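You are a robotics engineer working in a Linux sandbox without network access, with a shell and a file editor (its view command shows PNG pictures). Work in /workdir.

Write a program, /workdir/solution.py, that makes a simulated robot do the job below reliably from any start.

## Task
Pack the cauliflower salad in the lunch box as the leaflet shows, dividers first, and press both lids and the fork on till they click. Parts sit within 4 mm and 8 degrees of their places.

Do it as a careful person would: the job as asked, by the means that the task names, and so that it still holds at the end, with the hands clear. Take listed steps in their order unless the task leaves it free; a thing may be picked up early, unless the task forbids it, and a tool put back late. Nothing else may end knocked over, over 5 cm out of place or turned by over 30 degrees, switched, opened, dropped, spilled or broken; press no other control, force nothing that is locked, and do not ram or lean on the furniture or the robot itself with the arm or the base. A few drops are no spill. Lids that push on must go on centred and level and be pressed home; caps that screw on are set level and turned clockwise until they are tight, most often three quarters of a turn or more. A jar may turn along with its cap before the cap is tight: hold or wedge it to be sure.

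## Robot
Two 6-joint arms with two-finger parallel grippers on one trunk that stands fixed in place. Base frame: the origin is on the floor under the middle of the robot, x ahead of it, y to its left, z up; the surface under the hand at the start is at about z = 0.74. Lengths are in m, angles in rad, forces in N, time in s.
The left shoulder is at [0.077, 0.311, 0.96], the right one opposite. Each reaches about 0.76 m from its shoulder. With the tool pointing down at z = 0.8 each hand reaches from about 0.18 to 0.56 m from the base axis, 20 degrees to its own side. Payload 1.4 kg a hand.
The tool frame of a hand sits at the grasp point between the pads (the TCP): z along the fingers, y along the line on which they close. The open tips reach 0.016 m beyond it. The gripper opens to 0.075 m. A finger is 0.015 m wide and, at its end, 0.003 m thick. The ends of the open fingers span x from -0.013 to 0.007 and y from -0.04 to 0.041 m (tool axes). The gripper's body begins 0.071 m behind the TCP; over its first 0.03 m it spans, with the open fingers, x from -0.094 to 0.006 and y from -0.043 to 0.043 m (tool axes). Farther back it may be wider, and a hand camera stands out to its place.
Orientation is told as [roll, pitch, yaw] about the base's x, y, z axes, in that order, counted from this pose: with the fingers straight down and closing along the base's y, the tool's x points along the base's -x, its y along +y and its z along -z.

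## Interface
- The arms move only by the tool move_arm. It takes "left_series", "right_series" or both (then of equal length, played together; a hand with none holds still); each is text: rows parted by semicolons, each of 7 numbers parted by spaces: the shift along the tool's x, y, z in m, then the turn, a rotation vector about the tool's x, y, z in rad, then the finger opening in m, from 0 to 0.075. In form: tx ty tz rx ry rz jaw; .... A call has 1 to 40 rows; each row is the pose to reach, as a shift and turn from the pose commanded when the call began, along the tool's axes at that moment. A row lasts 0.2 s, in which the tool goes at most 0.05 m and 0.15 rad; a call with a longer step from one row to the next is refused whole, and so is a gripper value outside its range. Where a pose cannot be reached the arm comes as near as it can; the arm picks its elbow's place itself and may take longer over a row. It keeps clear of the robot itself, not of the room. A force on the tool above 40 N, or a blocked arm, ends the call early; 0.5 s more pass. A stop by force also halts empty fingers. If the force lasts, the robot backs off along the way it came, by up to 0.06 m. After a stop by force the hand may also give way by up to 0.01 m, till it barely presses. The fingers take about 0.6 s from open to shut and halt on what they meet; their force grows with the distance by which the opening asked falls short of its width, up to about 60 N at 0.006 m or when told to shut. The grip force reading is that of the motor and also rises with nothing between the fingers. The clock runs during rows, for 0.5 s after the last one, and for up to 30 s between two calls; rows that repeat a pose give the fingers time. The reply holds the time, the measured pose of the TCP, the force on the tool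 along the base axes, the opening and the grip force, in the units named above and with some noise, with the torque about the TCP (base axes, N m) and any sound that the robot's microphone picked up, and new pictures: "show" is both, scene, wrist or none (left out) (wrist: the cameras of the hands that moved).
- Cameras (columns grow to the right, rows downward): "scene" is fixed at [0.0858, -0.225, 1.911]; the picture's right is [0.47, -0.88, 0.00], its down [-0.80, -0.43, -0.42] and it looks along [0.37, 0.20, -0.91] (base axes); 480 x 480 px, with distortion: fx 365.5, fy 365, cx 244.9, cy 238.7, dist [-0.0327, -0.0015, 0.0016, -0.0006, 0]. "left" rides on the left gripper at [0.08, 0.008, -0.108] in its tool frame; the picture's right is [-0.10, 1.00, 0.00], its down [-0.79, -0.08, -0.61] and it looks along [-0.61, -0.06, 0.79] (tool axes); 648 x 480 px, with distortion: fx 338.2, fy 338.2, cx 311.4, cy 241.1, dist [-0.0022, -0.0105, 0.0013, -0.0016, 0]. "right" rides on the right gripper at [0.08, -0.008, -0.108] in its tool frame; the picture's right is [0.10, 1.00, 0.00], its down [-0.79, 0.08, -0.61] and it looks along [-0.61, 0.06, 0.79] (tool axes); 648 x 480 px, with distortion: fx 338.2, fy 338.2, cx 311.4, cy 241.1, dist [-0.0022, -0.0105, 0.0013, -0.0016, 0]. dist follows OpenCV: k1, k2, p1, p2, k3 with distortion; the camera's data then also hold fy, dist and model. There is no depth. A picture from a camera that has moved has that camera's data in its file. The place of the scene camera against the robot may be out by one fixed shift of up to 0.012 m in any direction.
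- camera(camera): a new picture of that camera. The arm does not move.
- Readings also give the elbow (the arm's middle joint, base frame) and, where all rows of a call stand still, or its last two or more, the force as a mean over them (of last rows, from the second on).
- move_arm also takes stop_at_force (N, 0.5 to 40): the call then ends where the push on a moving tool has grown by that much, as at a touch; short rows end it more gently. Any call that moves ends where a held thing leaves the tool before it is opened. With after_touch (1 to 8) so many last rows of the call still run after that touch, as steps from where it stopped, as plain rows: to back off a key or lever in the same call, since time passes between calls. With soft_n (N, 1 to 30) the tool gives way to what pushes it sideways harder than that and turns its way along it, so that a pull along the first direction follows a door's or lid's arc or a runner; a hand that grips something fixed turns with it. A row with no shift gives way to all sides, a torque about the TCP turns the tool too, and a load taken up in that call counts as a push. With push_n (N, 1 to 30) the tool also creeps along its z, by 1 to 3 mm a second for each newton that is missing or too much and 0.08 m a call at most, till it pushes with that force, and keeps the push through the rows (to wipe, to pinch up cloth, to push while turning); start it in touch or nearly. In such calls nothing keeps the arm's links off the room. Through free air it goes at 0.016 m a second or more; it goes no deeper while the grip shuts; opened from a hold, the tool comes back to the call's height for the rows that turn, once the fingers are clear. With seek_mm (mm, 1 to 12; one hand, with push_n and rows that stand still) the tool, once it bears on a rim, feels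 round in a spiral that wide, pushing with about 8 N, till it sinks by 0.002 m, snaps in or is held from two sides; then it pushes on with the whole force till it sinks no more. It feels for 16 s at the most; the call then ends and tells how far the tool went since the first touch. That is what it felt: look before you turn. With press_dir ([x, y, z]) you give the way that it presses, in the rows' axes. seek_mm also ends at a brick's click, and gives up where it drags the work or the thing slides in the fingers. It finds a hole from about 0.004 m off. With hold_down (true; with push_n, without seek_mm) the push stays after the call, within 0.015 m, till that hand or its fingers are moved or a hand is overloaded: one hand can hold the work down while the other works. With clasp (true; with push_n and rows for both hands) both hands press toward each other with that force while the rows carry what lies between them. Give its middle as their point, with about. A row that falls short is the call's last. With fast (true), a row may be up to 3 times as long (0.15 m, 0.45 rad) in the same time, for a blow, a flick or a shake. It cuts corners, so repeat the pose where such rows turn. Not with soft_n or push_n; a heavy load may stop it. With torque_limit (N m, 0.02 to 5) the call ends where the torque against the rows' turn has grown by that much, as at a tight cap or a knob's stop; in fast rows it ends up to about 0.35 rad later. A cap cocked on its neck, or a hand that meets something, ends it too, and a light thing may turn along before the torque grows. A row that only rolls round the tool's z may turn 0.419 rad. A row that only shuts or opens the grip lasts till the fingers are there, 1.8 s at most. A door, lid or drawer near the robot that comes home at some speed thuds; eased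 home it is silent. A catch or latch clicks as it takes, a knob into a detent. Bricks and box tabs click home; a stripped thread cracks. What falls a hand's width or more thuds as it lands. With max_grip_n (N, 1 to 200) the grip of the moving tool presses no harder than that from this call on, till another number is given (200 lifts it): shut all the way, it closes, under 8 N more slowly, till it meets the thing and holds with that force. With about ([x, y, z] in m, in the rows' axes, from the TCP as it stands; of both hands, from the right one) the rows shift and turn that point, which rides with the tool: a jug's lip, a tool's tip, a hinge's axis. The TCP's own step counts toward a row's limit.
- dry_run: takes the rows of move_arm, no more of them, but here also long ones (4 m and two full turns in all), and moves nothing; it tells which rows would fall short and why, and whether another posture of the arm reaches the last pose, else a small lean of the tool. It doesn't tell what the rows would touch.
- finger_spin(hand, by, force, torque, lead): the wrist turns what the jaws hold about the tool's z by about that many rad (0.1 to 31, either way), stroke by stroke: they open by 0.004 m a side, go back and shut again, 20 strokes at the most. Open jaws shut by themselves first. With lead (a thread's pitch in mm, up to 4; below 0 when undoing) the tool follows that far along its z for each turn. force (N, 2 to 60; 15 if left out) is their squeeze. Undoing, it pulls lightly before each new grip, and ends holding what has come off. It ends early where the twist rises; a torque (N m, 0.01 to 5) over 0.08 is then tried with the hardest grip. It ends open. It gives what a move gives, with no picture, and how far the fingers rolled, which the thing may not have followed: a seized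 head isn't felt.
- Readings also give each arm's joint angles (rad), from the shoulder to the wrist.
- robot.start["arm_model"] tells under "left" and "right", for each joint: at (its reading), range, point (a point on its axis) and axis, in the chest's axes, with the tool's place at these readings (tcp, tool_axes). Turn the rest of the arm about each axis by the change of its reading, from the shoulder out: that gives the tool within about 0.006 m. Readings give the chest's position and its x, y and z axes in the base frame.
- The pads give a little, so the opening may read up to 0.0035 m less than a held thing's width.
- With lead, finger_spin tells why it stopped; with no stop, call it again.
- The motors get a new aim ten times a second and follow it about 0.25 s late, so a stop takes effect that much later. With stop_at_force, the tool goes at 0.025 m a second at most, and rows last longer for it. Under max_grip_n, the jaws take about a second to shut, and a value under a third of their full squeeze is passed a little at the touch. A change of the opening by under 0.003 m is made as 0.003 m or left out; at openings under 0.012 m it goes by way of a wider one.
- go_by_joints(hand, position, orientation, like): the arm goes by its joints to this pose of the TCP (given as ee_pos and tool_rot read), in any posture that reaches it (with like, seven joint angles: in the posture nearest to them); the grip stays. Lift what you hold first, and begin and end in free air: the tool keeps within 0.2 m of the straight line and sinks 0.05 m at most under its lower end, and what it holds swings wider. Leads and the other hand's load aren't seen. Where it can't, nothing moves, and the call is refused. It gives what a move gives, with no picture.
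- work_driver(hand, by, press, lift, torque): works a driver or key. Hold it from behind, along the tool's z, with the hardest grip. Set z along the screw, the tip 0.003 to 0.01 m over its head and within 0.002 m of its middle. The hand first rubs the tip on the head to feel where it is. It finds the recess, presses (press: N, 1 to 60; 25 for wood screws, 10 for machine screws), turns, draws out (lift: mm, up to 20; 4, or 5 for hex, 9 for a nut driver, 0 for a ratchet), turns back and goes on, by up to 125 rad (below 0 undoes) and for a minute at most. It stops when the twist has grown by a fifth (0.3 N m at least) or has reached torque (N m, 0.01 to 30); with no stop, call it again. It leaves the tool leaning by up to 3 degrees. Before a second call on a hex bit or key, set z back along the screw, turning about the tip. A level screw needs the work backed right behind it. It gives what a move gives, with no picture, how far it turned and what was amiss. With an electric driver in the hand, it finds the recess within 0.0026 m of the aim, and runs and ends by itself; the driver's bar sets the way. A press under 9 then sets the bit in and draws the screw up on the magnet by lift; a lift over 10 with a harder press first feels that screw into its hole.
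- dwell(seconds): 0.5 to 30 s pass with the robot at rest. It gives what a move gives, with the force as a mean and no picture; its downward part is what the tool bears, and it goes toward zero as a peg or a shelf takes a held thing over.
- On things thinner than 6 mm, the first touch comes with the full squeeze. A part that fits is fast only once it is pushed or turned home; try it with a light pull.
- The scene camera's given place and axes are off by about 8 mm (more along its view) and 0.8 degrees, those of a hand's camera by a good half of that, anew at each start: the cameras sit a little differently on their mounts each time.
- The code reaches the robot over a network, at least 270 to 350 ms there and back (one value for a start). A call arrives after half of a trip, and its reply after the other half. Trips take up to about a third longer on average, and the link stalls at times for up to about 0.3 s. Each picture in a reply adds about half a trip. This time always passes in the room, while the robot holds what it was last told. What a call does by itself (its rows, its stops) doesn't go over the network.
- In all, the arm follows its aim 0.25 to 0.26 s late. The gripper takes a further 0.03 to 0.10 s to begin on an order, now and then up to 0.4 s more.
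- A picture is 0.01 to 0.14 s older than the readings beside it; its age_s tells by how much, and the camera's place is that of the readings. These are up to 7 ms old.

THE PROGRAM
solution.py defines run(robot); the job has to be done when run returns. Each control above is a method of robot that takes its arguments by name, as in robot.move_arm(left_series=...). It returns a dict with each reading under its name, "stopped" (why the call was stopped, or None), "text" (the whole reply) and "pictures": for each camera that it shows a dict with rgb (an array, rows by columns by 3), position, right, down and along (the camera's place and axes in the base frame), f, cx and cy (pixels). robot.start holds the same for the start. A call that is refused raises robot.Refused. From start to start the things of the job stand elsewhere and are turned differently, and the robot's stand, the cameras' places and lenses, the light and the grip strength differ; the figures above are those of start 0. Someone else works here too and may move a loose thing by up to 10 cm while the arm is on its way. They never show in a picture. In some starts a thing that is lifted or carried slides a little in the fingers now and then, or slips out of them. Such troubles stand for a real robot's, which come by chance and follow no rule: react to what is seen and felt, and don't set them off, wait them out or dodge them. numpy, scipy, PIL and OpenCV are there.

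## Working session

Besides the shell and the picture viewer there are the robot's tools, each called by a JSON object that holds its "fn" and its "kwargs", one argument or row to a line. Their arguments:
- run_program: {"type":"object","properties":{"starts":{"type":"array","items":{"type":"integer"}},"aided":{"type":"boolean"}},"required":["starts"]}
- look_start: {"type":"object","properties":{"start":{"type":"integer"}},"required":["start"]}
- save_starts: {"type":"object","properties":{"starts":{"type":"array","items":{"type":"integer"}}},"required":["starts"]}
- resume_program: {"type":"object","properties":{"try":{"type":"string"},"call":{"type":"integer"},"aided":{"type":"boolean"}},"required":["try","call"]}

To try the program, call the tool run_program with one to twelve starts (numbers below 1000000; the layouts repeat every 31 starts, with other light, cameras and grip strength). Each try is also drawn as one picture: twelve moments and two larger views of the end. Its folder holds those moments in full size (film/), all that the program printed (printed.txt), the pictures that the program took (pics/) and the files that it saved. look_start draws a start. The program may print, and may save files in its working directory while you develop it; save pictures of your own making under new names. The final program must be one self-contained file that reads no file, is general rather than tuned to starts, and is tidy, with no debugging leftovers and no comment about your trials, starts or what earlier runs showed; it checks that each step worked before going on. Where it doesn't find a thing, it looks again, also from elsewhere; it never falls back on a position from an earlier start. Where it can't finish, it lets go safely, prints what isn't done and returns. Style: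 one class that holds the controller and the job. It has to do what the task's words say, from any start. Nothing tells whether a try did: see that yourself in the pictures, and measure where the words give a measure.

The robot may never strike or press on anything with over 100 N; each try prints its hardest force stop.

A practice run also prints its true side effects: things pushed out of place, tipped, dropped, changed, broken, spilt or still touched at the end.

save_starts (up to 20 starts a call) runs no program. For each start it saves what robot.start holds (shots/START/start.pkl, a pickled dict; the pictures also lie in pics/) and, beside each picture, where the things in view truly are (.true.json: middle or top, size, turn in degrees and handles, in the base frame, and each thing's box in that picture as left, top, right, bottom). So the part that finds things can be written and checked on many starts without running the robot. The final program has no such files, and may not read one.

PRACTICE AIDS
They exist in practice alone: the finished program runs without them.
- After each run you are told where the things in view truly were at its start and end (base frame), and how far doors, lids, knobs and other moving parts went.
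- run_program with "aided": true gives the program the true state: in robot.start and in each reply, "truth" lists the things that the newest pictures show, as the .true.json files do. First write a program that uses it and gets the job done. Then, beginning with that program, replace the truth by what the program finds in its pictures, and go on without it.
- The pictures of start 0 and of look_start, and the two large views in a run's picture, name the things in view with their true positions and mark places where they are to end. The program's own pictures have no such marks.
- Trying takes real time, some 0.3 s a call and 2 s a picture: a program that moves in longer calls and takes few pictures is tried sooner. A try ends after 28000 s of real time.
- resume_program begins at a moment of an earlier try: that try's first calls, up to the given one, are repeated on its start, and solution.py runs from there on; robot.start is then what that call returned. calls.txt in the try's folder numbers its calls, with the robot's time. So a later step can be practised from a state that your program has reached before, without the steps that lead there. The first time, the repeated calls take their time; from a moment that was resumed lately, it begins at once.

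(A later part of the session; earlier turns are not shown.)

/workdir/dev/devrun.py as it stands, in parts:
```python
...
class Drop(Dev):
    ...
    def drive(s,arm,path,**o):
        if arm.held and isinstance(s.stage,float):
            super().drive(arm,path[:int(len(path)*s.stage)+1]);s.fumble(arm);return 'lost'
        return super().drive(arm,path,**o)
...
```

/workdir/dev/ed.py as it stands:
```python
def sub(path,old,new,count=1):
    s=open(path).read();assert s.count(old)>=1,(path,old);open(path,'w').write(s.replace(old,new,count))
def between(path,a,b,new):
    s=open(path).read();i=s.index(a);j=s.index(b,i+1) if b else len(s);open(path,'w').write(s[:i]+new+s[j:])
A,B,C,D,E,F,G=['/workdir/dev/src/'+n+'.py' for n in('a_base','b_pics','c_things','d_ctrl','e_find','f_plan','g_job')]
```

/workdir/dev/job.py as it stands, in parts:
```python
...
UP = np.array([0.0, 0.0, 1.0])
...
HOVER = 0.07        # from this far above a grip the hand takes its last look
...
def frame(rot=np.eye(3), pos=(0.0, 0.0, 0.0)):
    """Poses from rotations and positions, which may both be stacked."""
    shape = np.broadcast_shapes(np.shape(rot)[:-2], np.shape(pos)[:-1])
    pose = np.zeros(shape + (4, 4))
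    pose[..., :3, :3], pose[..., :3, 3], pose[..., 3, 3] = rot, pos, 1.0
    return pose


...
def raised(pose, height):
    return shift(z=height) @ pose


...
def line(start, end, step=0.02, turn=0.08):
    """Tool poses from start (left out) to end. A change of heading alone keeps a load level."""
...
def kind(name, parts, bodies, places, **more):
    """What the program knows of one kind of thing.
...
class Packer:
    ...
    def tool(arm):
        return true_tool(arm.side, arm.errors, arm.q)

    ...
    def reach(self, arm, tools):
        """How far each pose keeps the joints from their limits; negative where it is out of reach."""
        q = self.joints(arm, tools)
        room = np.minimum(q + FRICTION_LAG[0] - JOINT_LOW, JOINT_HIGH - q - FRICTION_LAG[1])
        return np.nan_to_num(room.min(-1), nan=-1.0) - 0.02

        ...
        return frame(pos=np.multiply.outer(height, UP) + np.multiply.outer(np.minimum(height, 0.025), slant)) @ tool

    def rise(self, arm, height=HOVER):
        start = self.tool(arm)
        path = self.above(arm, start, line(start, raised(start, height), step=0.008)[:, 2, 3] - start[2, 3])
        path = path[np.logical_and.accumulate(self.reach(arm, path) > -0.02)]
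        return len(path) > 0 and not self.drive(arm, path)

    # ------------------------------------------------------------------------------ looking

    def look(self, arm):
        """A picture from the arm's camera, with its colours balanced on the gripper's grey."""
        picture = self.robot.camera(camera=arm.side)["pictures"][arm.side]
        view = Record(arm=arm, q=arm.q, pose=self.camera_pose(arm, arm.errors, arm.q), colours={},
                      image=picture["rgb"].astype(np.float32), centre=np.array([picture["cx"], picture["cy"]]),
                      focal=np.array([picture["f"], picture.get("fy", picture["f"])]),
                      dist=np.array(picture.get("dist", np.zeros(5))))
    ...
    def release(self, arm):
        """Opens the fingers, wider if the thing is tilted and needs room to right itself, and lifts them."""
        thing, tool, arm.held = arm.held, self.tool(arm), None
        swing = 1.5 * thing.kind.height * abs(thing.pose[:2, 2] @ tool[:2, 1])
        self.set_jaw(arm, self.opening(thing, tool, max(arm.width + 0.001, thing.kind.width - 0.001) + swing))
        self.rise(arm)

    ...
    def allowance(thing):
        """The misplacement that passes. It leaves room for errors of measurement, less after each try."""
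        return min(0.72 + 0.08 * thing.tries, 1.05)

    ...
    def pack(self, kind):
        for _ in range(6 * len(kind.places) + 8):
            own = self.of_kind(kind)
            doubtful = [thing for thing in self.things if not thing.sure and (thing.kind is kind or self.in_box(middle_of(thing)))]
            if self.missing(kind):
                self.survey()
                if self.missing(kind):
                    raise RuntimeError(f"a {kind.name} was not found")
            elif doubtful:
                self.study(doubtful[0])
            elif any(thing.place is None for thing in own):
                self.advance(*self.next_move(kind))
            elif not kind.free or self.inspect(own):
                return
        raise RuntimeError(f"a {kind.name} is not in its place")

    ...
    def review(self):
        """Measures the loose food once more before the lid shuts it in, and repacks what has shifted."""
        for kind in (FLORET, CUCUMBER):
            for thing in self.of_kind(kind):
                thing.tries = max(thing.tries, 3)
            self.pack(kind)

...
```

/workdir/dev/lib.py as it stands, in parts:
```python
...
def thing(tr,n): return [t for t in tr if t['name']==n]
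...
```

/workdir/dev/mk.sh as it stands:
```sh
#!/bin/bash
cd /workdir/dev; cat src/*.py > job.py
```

```bash
cd /workdir/dev && cat src/c_things.py src/e_find.py
```

```text
# ---------------------------------------------------------------------------------- the things

def ring(radius, z, x=0.0, y=0.0):
    around = np.linspace(0, 2 * np.pi, 40, endpoint=False)
    return np.c_[x + radius * np.cos(around), y + radius * np.sin(around), z + 0 * around]


def rounded(size, corner, z, inset=0.0):
    """A level rectangle with rounded corners."""
    arcs = ring(corner - inset, z)
    arcs[:, :2] += np.sign(arcs[:, :2] + 1e-9) * (np.array(size[:2]) / 2 - corner)
    return arcs


def lathe(*profile):
    """Corners of a round body from pairs of radius and height in mm."""
    return np.vstack([ring(radius / 1000, z / 1000) for radius, z in profile])


def prism(*layers):
    """Corners of a body that is mirrored in y, from lists of x, half width and z in mm."""
    return np.vstack([grid(xs, [-half, half], zs) for xs, half, zs in layers]) / 1000


def cylinder(diameter, height, foot=0.0):
    return solid(shift(z=foot), (diameter, diameter, height), diameter / 2)


def face(name, height, x, y=None):
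    """The patch of colour by which a thing is first found: a disc, or a strip if it has two sizes."""
    return Record(colour=name, height=height, size=(x, y or x), corner=0.0 if y else x / 2)


BOX_SIZE = (0.162, 0.236, 0.05)
BOX_WALL = 0.003
BOX_FLOOR = 0.004
BOX_SHELL = part(np.vstack([rounded(BOX_SIZE, 0.0074, z, inset) for z, inset in
                            ((0.001, 0.0025), (0.003, 0.001), (0.048, 0), (0.0493, 0.0005), (0.05, 0.0018))]),
                 "teal", 0.005, above=0.006)
BOX_WALLS = [solid(shift(x=s * (BOX_SIZE[0] - BOX_WALL) / 2), (BOX_WALL, *BOX_SIZE[1:])) for s in (1, -1)] + \
            [solid(shift(y=s * (BOX_SIZE[1] - BOX_WALL) / 2), (BOX_SIZE[0], BOX_WALL, BOX_SIZE[2])) for s in (1, -1)]
FAR_RING, NEAR_RING = (0.0386, -0.0811), (-0.0391, -0.0811)
BOX_RINGS = [part(np.vstack([ring(0.0244, z, *middle) for z in (0.005, 0.0117)]), "not teal", 0.005, above=0.011, behind=BOX_WALLS)
             for middle in (FAR_RING, NEAR_RING)]
BOX_SOCKETS = [solid(shift(*middle), (0.0488, 0.0488, 0.0117), 0.0244) for middle in (FAR_RING, NEAR_RING)]
SLOTS = (0.0115, -0.046)
BOX_RIBS = [solid(shift(x, y), (0.006, 0.009, 0.044)) for x in (0.075, -0.075) for y in SLOTS]
PLATE = prism(([-77.5, 77.5], 1.5, [2, 42]), ([-75.5, 75.5], 0.9, [0, 44]))
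PLATE_BODY = solid(np.eye(4), (0.155, 0.003, 0.044))
FILLED_SLOTS = [part(PLATE + (0, y, BOX_FLOOR), "white", 0.005, above=0.007, behind=BOX_WALLS + BOX_RIBS) for y in SLOTS]

# The workstation, from the middle of its cutting board.
BOARD = solid(np.eye(4), (0.232, 0.232, 0.008))
BOARD_TOP = part(prism(([-116, 116], 116, [7.5])), "white", 0.005)
BOARD_FACE = face("white", 0.008, 0.21, 0.21)
TABLE_LOW, TABLE_HIGH = np.array([-0.256, -0.9]), np.array([0.142, 0.224])
LEAFLET = solid(frame(about(1, 0.17), (0.054, -0.338, 0)) @ shift(x=0.05), (0.1, 0.428, 0.305))
WALL = solid(shift(0.199, 0, -0.1), (0.1, 3.0, 1.5))
ROBOT_BODY = [solid(shift(0.045, 0, 0.77), (0.26, 0.86, 0.092)), solid(shift(0.01, 0, 0.86), (0.2, 0.76, 1.0))]

PAD = np.array([-0.0015, 0.0, 0.008])       # where the fingers bear on a thing, in the tool frame
LEANS = np.arange(-0.39, 0.92, 0.13)
ROUND = np.arange(24) * np.pi / 12


def holds(height, headings=(0.0,), leans=LEANS, rolls=(0.0,), offsets=(0.0,)):
    """Ways to grip a thing, as poses of the tool in the thing's frame, and their cost. Fingers that
    come from the side aim a little short and low."""
    along, heading, lean, roll = grid(offsets, headings, leans, rolls).T
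    rot = attitude(heading, lean, roll)
    aim = np.c_[along - 0.004 * ramp(lean, 0.65, 0.9), 0 * along, height - 0.009 * ramp(lean, 1.15, 1.55)]
    return Record(poses=frame(rot, aim - rot @ PAD), cost=np.abs(roll) + 20 * np.abs(along - offsets[0]))


def slack(radius, rolls=(0.0,), pitches=(0.0,), drops=(0.0,)):
    """Poses from which a flat-bottomed thing comes down on its place when it is let go, and their cost."""
    roll, pitch, drop = grid(rolls, pitches, drops).T
    edge = frame(pos=radius * unit(np.c_[pitch, -roll, 0 * roll]))
    tilt = frame(about(1, pitch) @ about(0, roll))
    return Record(poses=frame(pos=np.outer(drop, UP)) @ edge @ tilt @ inverse(edge),
                  cost=4 * np.hypot(roll, pitch) + 90 * drop)


NO_SLACK = slack(0)


def kind(name, parts, bodies, places, **more):
    """What the program knows of one kind of thing.

    parts, held_parts: its outline, standing and in the fingers
    bodies, screens: the solids that keep the hand off, and that hide what is behind it
    places: x, y, z and yaw in the box's frame
    free: whether it stands at its place with nothing to guide or hold it
    face, inside: its first sign in the pictures, and points with the colour that they show
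    turns: the yaws at which it looks the same
    tipped: tilt and height of its middle when it has fallen over
    width, squeeze, holds: how it is gripped
    shoves: how far the fingers may move it as they take it in the box
    pushes: poses in which the shut fingers can slide it along
    slacks, table_slack: how it may be let go at each place, and on the table
    rest: how far above its place it is let go
    descent: the heights above that through which it sinks, from the one at which it is lined up
    nudges: the shifts with which it is offered, one for each try
    press: the opening and the point at which it is pressed home
    """
    outer = np.vstack([piece.corners for piece in parts])
    edges = outer[::3] if len(outer) > 60 else np.vstack([np.linspace(a, b, 6) for a in outer[::2] for b in outer[1::3]])
    usual = dict(held_parts=parts, screens=bodies, free=False, turns=ROUND, tipped=None, shoves=(0.0,), pushes=None,
                 slacks=[NO_SLACK] * len(places), table_slack=NO_SLACK, rest=0.0, descent=(0.012, 0),
                 nudges=np.zeros((2, 2)), press=None)
    return Record(name=name, parts=parts, bodies=bodies, places=[level(*place) for place in places], edges=edges,
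                  height=outer[:, 2].max(), **{**usual, **more})


FORK_HANDLE, FORK_HEAD = solid(shift(x=-0.0205), (0.1, 0.014, 0.012)), solid(shift(x=0.051), (0.04, 0.022, 0.003))
LID_CLIP = solid(shift(z=0.012), (0.025, 0.06, 0.017))
LID_FRAME = [solid(shift(x=s * 0.082), (0.014, 0.252, 0.012)) for s in (1, -1)] + \
            [solid(shift(y=s * 0.119), (0.178, 0.014, 0.012)) for s in (1, -1)]
RACK = solid(shift(z=-0.005), (0.09, 0.05, 0.018))

DIVIDER = kind(
    "divider",
    [part(PLATE, "white", 0.004, above=0.016, weight=0.4)],
    [PLATE_BODY], [(0, y, BOX_FLOOR) for y in SLOTS],
    held_parts=[part(PLATE, "white", 0.004, weight=0.4)] +
               [part(prism(([x], 0.8, [z])), "white", 0.0008, behind=[PLATE_BODY]) for x, z in grid((-77.5, 77.5), (2, 42))],
    face=face("white", 0.042, 0.14, 0.004), inside=[spot(prism((range(-70, 71, 10), 0, [25, 35])), "white")],
    width=0.003, squeeze=60, holds=holds(0.032, offsets=(-0.014, -0.028, -0.042)), turns=(0, np.pi),
    descent=(0.05, 0.043, 0.036, 0.029, 0.015, 0),
    nudges=np.array([(0, 0), (0, 0), (-2, 0), (2, 0), (0, 1.5), (0, -1.5), (-3.5, 0), (3.5, 0)]) / 1000)
FLORET = kind(
    "floret",
    [part(lathe((16.8, 17), (18.8, 19.3), (19.5, 23), (18.4, 26.2), (11, 32), (7, 33.3)), "cream", weight=0.15, rough=0.001)],
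    [cylinder(0.04, 0.028)], [(x, y, BOX_FLOOR) for x in (0.051, -0.051, 0) for y in (0.08925, 0.03925)],
    face=face("cream", 0.024, 0.028),
    inside=[spot(lathe((6, 24), (12, 22)), "cream"),
            spot(lathe((7, 2), (8, 6)), "stalk", -0.4, 0.6, behind=[cylinder(0.038, 0.011, foot=0.015)])],
    width=0.04, squeeze=5, holds=holds(0.022, rolls=(0, -0.1, 0.1, -0.2, 0.2, -0.45, 0.45)),
    slacks=[slack(0.01, drops=(0, 0.005))] * 6, shoves=(0, 0.002, 0.004, 0.006, 0.009),
    free=True, rest=0.0015, tipped=(1.13, 0.0195))
CUCUMBER = kind(
    "cucumber chunk",
    [part(lathe((20.3, 24)), "pale green", weight=0.25), part(lathe((20.3, 0.5), (20.3, 24)), "cucumber", 0.004, weight=0.15)],
    [cylinder(0.041, 0.024)], [(x, -0.0172, BOX_FLOOR) for x in (0.051, -0.051, 0)],
    face=face("cucumber", 0.024, 0.028),
    inside=[spot(lathe((14, 24)), "pale green", 0.05, 0.3, behind=[cylinder(0.042, 0.026)]),
            spot(lathe((20, 8), (20, 16)), "dark green", 0.05, 0.3, behind=[cylinder(0.042, 0.024)])],
    width=0.041, squeeze=6, holds=holds(0.022, leans=np.arange(-0.39, 1.6, 0.065)),
    slacks=[slack(0.02, rolls, drops=(0, 0.006, 0.012, 0.018)) for rolls in [(0, -0.1, 0.1, -0.19, 0.19)] * 2 + [(0,)]],
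    table_slack=slack(0.02, pitches=(0, 0.2, 0.4, 0.6, 0.8)), pushes=holds(0.021, headings=np.radians(range(0, 360, 5))).poses,
    free=True, rest=0.0015, tipped=(np.pi / 2, 0.0205))
CORN_CUP = kind(
    "corn cup",
    [part(lathe((19.4, 0.5), (26.8, 37.5), (26.3, 38.5)), "yellow", weight=0.25)],
    [cylinder(0.053, 0.038)], [(*NEAR_RING, BOX_FLOOR)],
    face=face("yellow", 0.034, 0.04), inside=[spot(lathe((8, 34), (18, 34)), "yellow")],
    width=0.053, squeeze=6, holds=holds(0.037))
POT = kind(
    "dressing pot",
    [part(lathe((20, 0.5), (22.4, 20), (22.4, 36.5)), "pot", above=0.012, weight=0.25)],
    [cylinder(0.045, 0.037)], [(*FAR_RING, BOX_FLOOR)],
    face=face("pale green", 0.035, 0.028), inside=[spot(lathe((12, 35)), "pale green", 0.05, 0.3), spot(lathe((22, 25)), "pot")],
    width=0.045, squeeze=6, holds=holds(0.033))
POT_LID = kind(
    "dressing pot lid",
    [part(lathe((25.8, 0.3), (25.8, 11), (24.8, 12)), "green", weight=0.3)],
    [cylinder(0.052, 0.012)], [(*FAR_RING, 0.032)],
    face=face("green", 0.012, 0.04), inside=[spot(lathe((8, 12), (20, 12)), "green")],
    width=0.052, squeeze=8, holds=holds(0.0135), descent=(0.013, 0), press=(0.0, (0, 0, 0.012)),
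    nudges=np.array([(0, 0), (2.5, 0), (-2.5, 0), (0, 2.5), (0, -2.5), (0, 0)]) / 1000)
BOX_LID = kind(
    "lunch box lid",
    [part(prism(([-85, 85], 122, [0.3, 11.5])), "teal", 0.005, weight=0.5),
     part(prism(([-12.5, 12.5], 30, [13, 26.5]), ([-11, 11], 30, [29])), "teal", weight=0.3)],
    [solid(np.eye(4), (0.17, 0.244, 0.012)), LID_CLIP], [(0, 0, 0.041)], screens=LID_FRAME + [LID_CLIP],
    face=face("teal", 0.022, 0.018, 0.05), inside=[spot(grid([-0.008, 0, 0.008], [-0.02, 0, 0.02], [0.025]), "teal")],
    width=0.06, squeeze=30, holds=holds(0.026), turns=(0, np.pi), rest=0.001, press=(OPEN, (0, 0, 0.012)))
FORK = kind(
    "fork",
    [part(prism(([-70.5, 29.5], 7, [0, 11.7])), "orange", weight=0.3, behind=[FORK_HEAD]),
     part(prism(([29.5], 7, [0, 2.5]), ([41], 11.5, [0, 2.5]), ([70.5], 10.5, [0, 2])), "orange", weight=0.3, behind=[FORK_HANDLE])],
    [FORK_HANDLE, FORK_HEAD], [(0, -0.0057, 0.065, -np.pi / 2)],
    face=face("orange", 0.006, 0.13, 0.01), inside=[spot(prism((range(-65, 30, 6), 2, [8])), "orange")],
    width=0.014, squeeze=20, holds=holds(0.0135, headings=(0, np.pi), offsets=(-0.055,)), turns=(0,),
    rest=0.001, descent=(0.01, 0), press=(0.0, (-0.006, 0, 0.012)))

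SHUT_BOX = [Record(**{**vars(piece), "corners": apply(BOX_LID.places[0], piece.corners)}) for piece in BOX_LID.parts]
STEPS = (DIVIDER, FLORET, CUCUMBER, CORN_CUP, POT, POT_LID, BOX_LID, FORK)


def middle_of(thing):
    return apply(thing.pose, UP[None] * thing.kind.height / 2)[0]

    # ------------------------------------------------------------------------------ finding the things

    def find_board(self, views):
        """Finds the cutting board, and by it the table's edges, the leaflet and the wall."""
        x, y = self.box[:2, 3]
        for guess in patches(views, BOARD_FACE, (x - 0.02, y + 0.24), (x + 0.15, y + 0.45), 2):
            found = fit(views, guess, [BOARD_TOP], [0.02, 0.02, 0.002, 0.003, 0.003, 0.02], (40, 25, 12, 6, 4))
            if found.share > 0.5:
                self.board = level(*found.pose[:2, 3], TABLE, yaw_of(found.pose))
                self.room = ROBOT_BODY + carried(self.board, [BOARD, LEAFLET, WALL])
                return True
        return False

    def ground(self, points):
        """The height of what is under points, and their distance from the step at the board's edge."""
        step = distance(points * (1, 1, 0), solid(shift(z=-1 - TABLE) @ self.board, (*2 * BOARD.half[:2], 2)))
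        return TABLE + np.where(step < 0, 2 * BOARD.half[2], BOX_FLOOR * self.in_box(points)), np.abs(step)

    def in_box(self, points, margin=0.0):
        return (np.abs((points - self.box[:3, 3]) @ self.box[:3, :2]) < np.array(BOX_SIZE[:2]) / 2 + margin).all(-1)

    def covered(self):
        """Whether the lid lies loose on the box and hides it."""
        return any(not lid.fast and self.in_box(lid.pose[:3, 3], 0.05) and not any(lid is arm.held for arm in self.arms)
                   for lid in self.of_kind(BOX_LID))

    @staticmethod
    def match(kind, guess, views, spread, widths, screens, spots=None, hand=None):
        """Fits a thing to the views and scores the fit by its outline and by the colours of so many
        spots, or leniently by the first. For a thing in the hand, the spread is in the axes of that tool pose."""
        parts, axes = (kind.parts, np.eye(3)) if hand is None else (kind.held_parts, hand[:3, :3])
        found = fit(views[:4], guess, parts, spread, widths, screens, axes)
        fills = [filling(views, found.pose, area, screens, not spots) for area in kind.inside[:spots or 1]]
        found.fills = fills
        found.score = found.share * float(ramp(found.seen, 0.1, 0.3)) * np.prod(fills)
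        found.sure = found.score > 0.5 and min(fills) > 0.85 and tilt_of(found.pose) < 0.06
        return found

    def examine(self, kind, guess, views, screens, lift=0.0):
        """Fits a thing near a rough pose, in each of the ways in which it may lie there, on the ground or
        on something that lifts it."""
        middle = apply(guess, UP[None] * kind.height / 2)[0]
        views = sorted([view for view in views if in_view(view, middle + UP * kind.height / 2)],
                       key=lambda view: length(view.pose[:3, 3] - middle))
        floor, step = self.ground(middle)
        upright = level(*middle[:2], guess[2, 3] if lift else floor + (0.005 if kind is DIVIDER else 0), yaw_of(guess))
        firm, loose = (0.002, 0.003, 1.0), (0.005, 0.15, 0.94)      # spread in height and tilt, and credit
        tries = [(upright @ level(0, 0, 0, turn), *(loose if lift else firm)) for turn in ((0, np.pi) if kind is FORK else (0,))]
        if tilt_of(guess) > 0.06 or guess[2, 3] > upright[2, 3] + 0.004:
            tries.append((guess, *loose))
        at_edge = len(kind.turns) > 2 and step < 0.03
        if at_edge:
            outward = np.round(np.arctan2(*(middle - self.board[:3, 3])[1::-1]) / (np.pi / 2)) * np.pi / 2
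            tries += [(level(*middle[:2], 2 * (TABLE + BOARD.half[2]) - floor), *firm),
                      (level(*middle[:2], TABLE + 0.006, outward) @ frame(about(1, 0.25)), 0.005, 0.2, 0.94)]
        spots = 1 if kind is CUCUMBER and self.in_box(middle) else len(kind.inside)     # its skin is too dark there
        finds = []

        def attempt(pose, rise, tilt, credit):
            spread = [0.01, 0.01, rise, tilt, tilt, max(1e-3 if len(kind.turns) > 2 else 0.1, tilt * (tilt > 0.1))]
            widths = (40, 25, 16, 10, 7, 6) if kind is BOX_LID and credit < 1 else (16, 10, 7, 6)
            found = self.match(kind, pose, views, spread, widths, screens, spots)
            support = self.ground(apply(found.pose, ring(0.008, 0)))[0].max()
            found.score *= 0.6 if at_edge and credit == 1 and abs(found.pose[2, 3] - support) > 0.005 else credit
            finds.append(found)
            return found.score > 0.88

        if not any(attempt(*each) for each in tries) and kind.tipped:
            (tilt, height), centre = kind.tipped, level(*finds[0].pose[:2, 3], upright[2, 3])
            for turn in ROUND[::3]:
                pose = raised(centre, height) @ frame(about(2, turn) @ about(1, tilt)) @ shift(z=-0.6 * kind.height)
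                if attempt(pose, 0.003 + lift / 10, 0.15, 0.9) or max(found.score for found in finds) < 0.1:
                    break
        self.last_finds = finds
        return max(finds, key=lambda found: found.score)

    def detect(self, views, middle, extent, least):
        """Adds the missing things that the views show around a point. By the box they may lie on top of something."""
        low = np.maximum(middle[:2] - extent, self.board[:2, 3] + TABLE_LOW)
        high = np.minimum(middle[:2] + extent, self.board[:2, 3] + TABLE_HIGH)
        self.admit(self.candidates(views, low, high, 0.0), least)
        low, high = np.maximum(low, self.box[:2, 3] - (0.13, 0.17)), np.minimum(high, self.box[:2, 3] + (0.13, 0.17))
        self.admit([found for lift in (0.016, 0.032, 0.048, 0.064) for found in self.candidates(views, low, high, lift)],
                   max(least, 0.45))

    def candidates(self, views, low, high, lift):
        """Fits of the missing kinds of things within these bounds. Those that have misled before count less."""
        screens, finds = self.screens(), []
        for kind in filter(self.missing, STEPS) if (high - low > 0.01).all() else ():
            for guess in patches(views, kind.face, low, high, len(kind.places) + 5, lift):
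                if distance(guess[:3, 3] + 0.02 * UP, carried(self.board, [LEAFLET])[0]) > 0.01:
                    found = self.examine(kind, guess, views, screens, lift)
                    found.kind = kind
                    found.score *= 0.6 ** sum(other is kind and length(place - found.pose[:3, 3]) < 0.03
                                              for other, place in self.refuted)
                    finds.append(found)
        self.all_finds = finds
        return finds

    def admit(self, finds, least):
        """Takes the best of the fits for things, unless they lie within something else."""
        for found in sorted(finds, key=lambda found: (found.kind is not BOX_LID, -found.score)):
            kind, foot = found.kind, found.pose[:3, 3]
            thing = Record(kind=kind, pose=found.pose, sure=found.sure, place=None, fast=False, doubted=False, tries=0)
            clash = (any(length(middle_of(thing) - middle_of(other)) < 0.025 for other in self.things)
                     or kind is DIVIDER and nearest(foot[None], self.solids(None, "bodies"), 0.01)[0] < 0
                     or kind is BOX_LID and self.in_box(foot, 0.06) and foot[2] < TABLE + 0.015)
            if found.score > least and not clash and self.missing(kind):
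                self.things.append(thing)

    def of_kind(self, kind):
        return [thing for thing in self.things if thing.kind is kind]

    def missing(self, kind):
        return len(kind.places) - len(self.of_kind(kind))

    def survey(self):
        """Looks over the whole table, from other sides too as long as something is missing."""
        for turn, lean, ahead in ((0, 0.1, 0), (0.6, 0.25, 0.04), (-0.6, 0.0, -0.03)):
            views = []
            for arm, targets in ((self.left, ((-0.12, 0.1), (0.1, 0.2), (0.1, 0.44), (-0.1, 0.48), (-0.1, 0.27))),
                                 (self.right, ((0.06, -0.35), (-0.11, -0.3), (-0.13, -0.05), (0.02, -0.03)))):
                for x, y in targets:
                    views.append(self.look_at(arm, self.box[:3, 3] + (x + ahead, y, 0), 0.28, lean, turn))
            views = [view for view in views if view]
            if self.board is not None or self.find_board(views):
                self.things = [thing for thing in self.things if thing.place is not None]
                self.detect(views, self.box[:3, 3], 1.0, 0.3)
                if not any(self.missing(kind) for kind in STEPS):
                    return
        if self.board is None:
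            raise RuntimeError("the cutting board was not found")

    def follow_box(self, view):
        """Takes the box to be where this view shows it, with all that is in it. Tells whether it is shown."""
        if self.covered():
            return False
        guess = level(*self.box[:2, 3], TABLE, yaw_of(self.box))
        lid = next((thing for thing in self.of_kind(BOX_LID) if thing.fast), None)
        if view.arm.held and view.arm.held.kind is BOX_LID:
            view = cleared(view)
        slots = [FILLED_SLOTS[thing.place] for thing in self.of_kind(DIVIDER) if thing.fast]
        found = fit([view], guess, SHUT_BOX if lid else [BOX_SHELL] + BOX_RINGS + slots,
                    [0.003, 0.003, 0.001, 0.003, 0.003, 0.01], (14, 8, 4, 3), self.solids(lid, "screens"))
        self.last_box = found
        if found.share < 0.4 or found.visible < 24:
            return False
        self.move_box(found.pose)
        return True

    def move_box(self, pose):
        for thing in self.things:
            if self.in_box(middle_of(thing)) and not any(thing is arm.held for arm in self.arms):
                thing.pose = pose @ inverse(self.box) @ thing.pose
        self.box = pose

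    def recover_box(self, arm):
        """Finds the box anew from farther off."""
        for turn, lean in ((0, 0.1), (0.5, 0.3), (-0.5, 0.0)):
            view = self.look_at(arm, self.box[:3, 3], 0.3, lean, turn)
            found = view and not self.follow_box(view) and self.find_box(view)
            if found:
                self.move_box(level(*found.pose[:2, 3], TABLE, yaw_of(found.pose)))
            if view and self.follow_box(view):
                return
        raise RuntimeError("the lunch box was lost from sight")

    def confirm(self, thing, views, tilt=0.003):
        """Corrects the pose of a thing by views that should show it. Tells whether they do."""
        tilt = max(tilt, 0.05 * (tilt_of(thing.pose) > 0.06))
        spread = [0.006, 0.006, 0.0015 + 0.01 * tilt, tilt, tilt, 1e-3 if len(thing.kind.turns) > 2 else 0.05]
        found = self.match(thing.kind, thing.pose, views, spread, (20, 12, 6, 4), self.screens(thing))
        self.last_confirm = found
        if found.score > 0.25:
            thing.pose = found.pose
        return found.score > 0.25

    def look_around(self, point):
        """Close views of a place from three sides. In the box they are steep, and lined up on the box."""
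        arm = min(self.arms, key=lambda arm: length(point - SHOULDER[arm.side]))
        boxed, views = self.in_box(point) and not self.covered(), []
        for turn, lean in ((-0.7, 0.1), (0.0, -0.1), (0.7, 0.1)) if boxed else ((-0.9, 0.6), (0.0, 0.1), (0.9, 0.6)):
            view = self.look_at(arm, point, 0.21, lean, turn)
            if view and (not boxed or self.follow_box(view)):
                view.box = self.box
                views.append(view)
        for view in views:
            view.pose = self.box @ inverse(view.box) @ view.pose
        if boxed and not views:
            self.recover_box(arm)
        return views

    def study(self, thing):
        """Looks closely at a thing that was not seen well. If it is not plainly there, a better fit is
        sought around it, and if it is gone, over the whole table."""
        middle = middle_of(thing)
        views = self.look_around(middle)
        found = self.examine(thing.kind, thing.pose, views, self.screens(thing))
        self.things = [other for other in self.things if other is not thing]
        if found.score < 0.3 and thing.doubted:
            self.refuted.append((thing.kind, thing.pose[:3, 3]))
        if found.score < 0.7:
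            self.detect(views, middle, 0.11, max(0.5, found.score + 0.1))
        if self.missing(thing.kind) and found.score > 0.3:
            thing.pose, thing.sure = found.pose, True
            self.things.append(thing)
            return
        if self.missing(thing.kind):
            self.survey()
        for other in self.of_kind(thing.kind):
            if length(middle_of(other) - middle) < 0.01:
                other.sure = other.doubted = True
```

```bash
cd /workdir/dev && cp -r src src_bak12 && cat > e_.py <<'EOF'
from ed import *
sub(G,'min(0.72 + 0.08 * thing.tries, 1.05)','min(0.72 + 0.04 * thing.tries, 1.0)')
sub(G,'max(thing.tries, 3)','max(thing.tries, 2)')
sub(G,'range(6 * len(kind.places) + 8)','range(10 * len(kind.places) + 10)')
between(D,'    @staticmethod\n    def above','    # ------------------------------------------------------------------------------ looking','''    @staticmethod
    def above(arm, tool, height, plumb=False):
        """Poses at these heights over a pose of the tool. Unless the way is to be plumb, empty fingers
        first slide in their own plane, past what is between them."""
        across = tool[:3, 1]
        slant = np.zeros(3) if arm.held or plumb else across * (1, 1, 0) * across[2] / (across[2] ** 2 - 1)
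        return frame(pos=np.multiply.outer(height, UP) + np.multiply.outer(np.minimum(height, 0.025), slant)) @ tool

    def rise(self, arm, height=HOVER, plumb=False):
        start = self.tool(arm)
        path = self.above(arm, start, line(start, raised(start, height), step=0.008)[:, 2, 3] - start[2, 3], plumb)
        path = path[np.logical_and.accumulate(self.reach(arm, path) > -0.02)]
        return len(path) > 0 and not self.drive(arm, path)

''')
sub(F,'''thing.kind.width - 0.001) + swing))
        self.rise(arm)''','''thing.kind.width - 0.001) + swing))
        self.rise(arm, plumb=abs(tool[2, 1]) < 0.3)''')
EOF
python e_.py && ./mk.sh && cat sol_job.py && cat devrun.py && cat brief.sh && diff sol_job.py ../solution.py
```

```text
import sys; sys.path.insert(0,'/workdir/dev')
from devrun import *
def run(robot): whole(robot)
"""Development runner: logs against the truth and keeps checkpoints."""
from job import *
from harness import *
import glob
NAMES={'floret':'raw floret','corn cup':'sweet corn cup','fork':'picnic fork'}
def mm(x): return np.round(np.asarray(x,float)*1e3,1).tolist()
def dg(x): return np.round(np.degrees(x),1).tolist()
class Dev(Packer):
    quiet=True
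    def say(s,*a): print(s.robot.n,*a,flush=True)
    def look(s,arm):
        v=super().look(arm);v.n=s.robot.n
        for t in s.robot.truth or []:
            if t['name']=='lunch box': s.tbox=t
        pickle.dump((s.robot.n,arm.side,v.pose,s.tool(arm),s.box,[(t.kind.name,t.pose,t.place,t is arm.held) for t in s.things],arm.grip if arm.held else None,arm.greys[:20],arm.width),open('views.pkl','ab'))
        return v
    def true(s,thing):
        T=[t for t in s.robot.truth or [] if t['name']==NAMES.get(thing.kind.name,thing.kind.name)]
        return min(T,key=lambda t:length(t['centre']-middle_of(thing))) if T else None
    def err(s,thing):
        t=s.true(thing)
        return 'e%s t%d/%d'%(mm(middle_of(thing)-t['centre']),np.degrees(tilt_of(thing.pose)),t['tilt']) if t else ''
    def rel(s,thing):
        """estimated and true offset from the nearest place, in the box frame"""
        t=s.true(thing);P=min(thing.kind.places,key=lambda P:length((s.box@P)[:3,3]-thing.pose[:3,3]));m=P[:3,3]+UP*thing.kind.height/2
        e=apply(inverse(s.box),middle_of(thing)[None])[0]-m;o='est%s t%d'%(mm(e),np.degrees(tilt_of(thing.pose)))
        if t and hasattr(s,'tbox'): o+=' TRUE%s t%d'%(mm(about(2,-yaw_of(s.box))@(np.array(t['centre'])-s.tbox['centre']+(0,0,.025))-m),t['tilt'])
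        return o
    def confirm(s,thing,views,*a):
        before=thing.pose;r=super().confirm(thing,views,*a);f=s.last_confirm
        s.say('  confirm',thing.kind.name[:8],len(views),'sc%.2f seen%.2f'%(f.score,f.seen),'d',mm(f.pose[:3,3]-before[:3,3]),s.rel(thing) if s.in_box(middle_of(thing)) else s.err(thing));return r
    def follow_box(s,view):
        if s.covered(): s.say('  covered');return False
        b=s.box;r=super().follow_box(view);f=s.last_box
        if not s.quiet or not r: s.say('  box sh%.2f seen%.2f'%(f.share,f.seen),'d',mm(f.pose[:3,3]-b[:3,3]),dg(yaw_of(f.pose)-yaw_of(b)),'z',mm(f.pose[2,3]-TABLE),'e',mm(f.pose[:2,3]-s.tbox['centre'][:2]) if hasattr(s,'tbox') else '')
        return r
    def check_grip(s,arm,view):
        g=inverse(arm.grip);r=super().check_grip(arm,view);f=s.last_grip;d=offset(inverse(s.tool(arm))@f.pose,g)
        s.say('  grip sc%.2f seen%.2f'%(f.score,f.seen),'w',mm(arm.width),'d',mm(d[:3]),dg(d[3:]),s.err(arm.held));return r
    def lower(s,arm,goal,heights,lever):
        r=super().lower(arm,goal,heights,lever);d=offset(s.tool(arm),goal)
        s.say('  down',mm(d[:3]),dg(d[3:]),'att',np.round(np.degrees(angles_of(goal))).tolist(),'F',arm.force.round(0).tolist());return r
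    def line_up(s,arm,goal,entry,lever):
        r=super().line_up(arm,goal,entry,lever)
        if not r: s.say('  HELD UP',mm(offset(s.tool(arm),goal)[:3]),'F',arm.force.round(0).tolist())
        return r
    def release(s,arm):
        t=arm.held
        if s.in_box(middle_of(t)): s.say('  let go',s.rel(t).split(' TRUE')[0],'F',arm.force.round(0).tolist())
        super().release(arm)
    def pick(s,thing,leg):
        s.say('PICK',thing.kind.name,thing.pose[:2,3].round(3),leg.arm.side,'cost%.1f'%leg.cost,'direct' if leg.spot is None else leg.spot[:2,3].round(2))
        r=super().pick(thing,leg)
        if not r: s.say('  PICK FAILED w',mm(leg.arm.width))
        return r
    def put(s,*a):
        r=super().put(*a)
        if not r: s.say('  PUT FAILED')
        return r
    def press(s,thing):
        s.say('PRESS',thing.kind.name);s.last_force=None;super().press(thing);s.say('  pressed',s.last_force,s.clicked)
    def slide(s,thing,index,strokes):
        s.say('SLIDE',strokes.__name__,s.rel(thing));r=super().slide(thing,index,strokes)
        s.say('  slid to',s.rel(thing).split(' TRUE')[0]) if r else s.say('  NO SLIDE')
        return r
    def study(s,thing):
        s.say('STUDY',thing.kind.name,thing.pose[:2,3].round(3));super().study(thing);s.say('  studied',[round(float(f.score),2) for f in s.last_finds],s.rel(thing) if s.in_box(middle_of(thing)) else s.err(thing))
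    def inspect(s,things):
        s.say('INSPECT',len(things));return super().inspect(things)
    def survey(s):
        s.say('SURVEY');super().survey();s.say('  missing',[(k.name,s.missing(k)) for k in STEPS if s.missing(k)],'unsure',[t.kind.name for t in s.things if not t.sure])
    def admit(s,finds,least):
        n=len(s.things);super().admit(finds,least)
        if n>3 and finds: s.say('  admit',[(f.kind.name[:6],round(float(f.score),2)) for f in finds if f.score>.15],[(t.kind.name,s.err(t)) for t in s.things[n:]])
    def plan(s,thing,place):
        r=super().plan(thing,place)
        if r is None: s.say('NO PLAN',thing.kind.name,thing.pose[:3,3].round(3),dg(tilt_of(thing.pose)))
        return r
    def prepare(s):
        if s.box is None: super().prepare()
    def next_move(s,kind):
        s.save();return super().next_move(kind)
    def pack(s,kind):
        s.save();super().pack(kind);s.say('DONE',kind.name)
    def save(s):
        pickle.dump({k:v for k,v in s.__dict__.items() if k not in('robot','drops','stage') and not k.startswith(('last_','all_'))},open('ck%d.pkl'%s.robot.n,'wb'))
    @classmethod
    def resume(cls,robot,run,n):
        s=cls.__new__(cls);s.__dict__.update(pickle.load(open('/workdir/runs/%s/ck%d.pkl'%(run,n),'rb')));s.robot=Rec(robot);s.robot.n=n
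        for t in s.things: t.kind=[k for k in STEPS if k.name==t.kind.name][0]
        s.shunned=getattr(s,'shunned',[]);s.clicked=False;s.refuted=[([k for k in STEPS if k.name==a.name][0],b) for a,b in getattr(s,'refuted',[])]
        for a in s.arms: a.slipped=False
        for t in s.things: t.doubted=getattr(t,'doubted',False)
        if run.startswith('013'):
            s.room=ROBOT_BODY+carried(s.board,[BOARD,LEAFLET,WALL])+s.room[5:]
            for t in s.of_kind(DIVIDER): t.pose,t.fast=s.seat(DIVIDER,t.place),True
        return s
class Drop(Dev):
    """Practice only: opens the fingers at chosen moments. drops: {kind name: [stage or None for each carry]}"""
    drops={};stage=None
    def fumble(s,arm):
        s.say('*** DROP',arm.held.kind.name,s.stage,arm.held.pose[:3,3].round(3));s.stage=None
        Packer.play(s,arm,[arm.aim]*3,min(OPEN,arm.width+.012));Packer.play(s,arm,[arm.aim]*6,0.0)
    def pick(s,thing,leg):
        r=super().pick(thing,leg);todo=s.drops.get(thing.kind.name)
        s.stage=todo.pop(0) if r and todo else None
        if s.stage=='rise': s.fumble(leg.arm);return False
        return r
    def drive(s,arm,path,**o):
        if arm.held and isinstance(s.stage,float):
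            super().drive(arm,path[:int(len(path)*s.stage)+1]);s.fumble(arm);return 'lost'
        return super().drive(arm,path,**o)
    def line_up(s,arm,goal,entry,lever):
        if arm.held and s.stage=='hover': s.fumble(arm)
        if arm.held and s.stage=='half': s.creep(arm,raised(goal,.035),lever);s.fumble(arm)
        return super().line_up(arm,goal,entry,lever)
def whole(robot,p=None):
    p=p or Dev(Rec(robot));t=time.time();c=time.process_time()
    p.work();p.say('END',int(time.time()-t),int(time.process_time()-c))
#!/bin/bash
# compact view of a dev log
grep -v "grip sc\|confirm floret 3\|confirm cucumber 3" /workdir/runs/$1/printed.txt | grep -v "confirm.* e\[" | grep -v "down \[" | sed 's/cucumber chunk/cuc/; s/seen[0-9.]* d \[[^]]*\] //; s/ F \[.*//; s/ \+/ /g' | cut -c1-110
```

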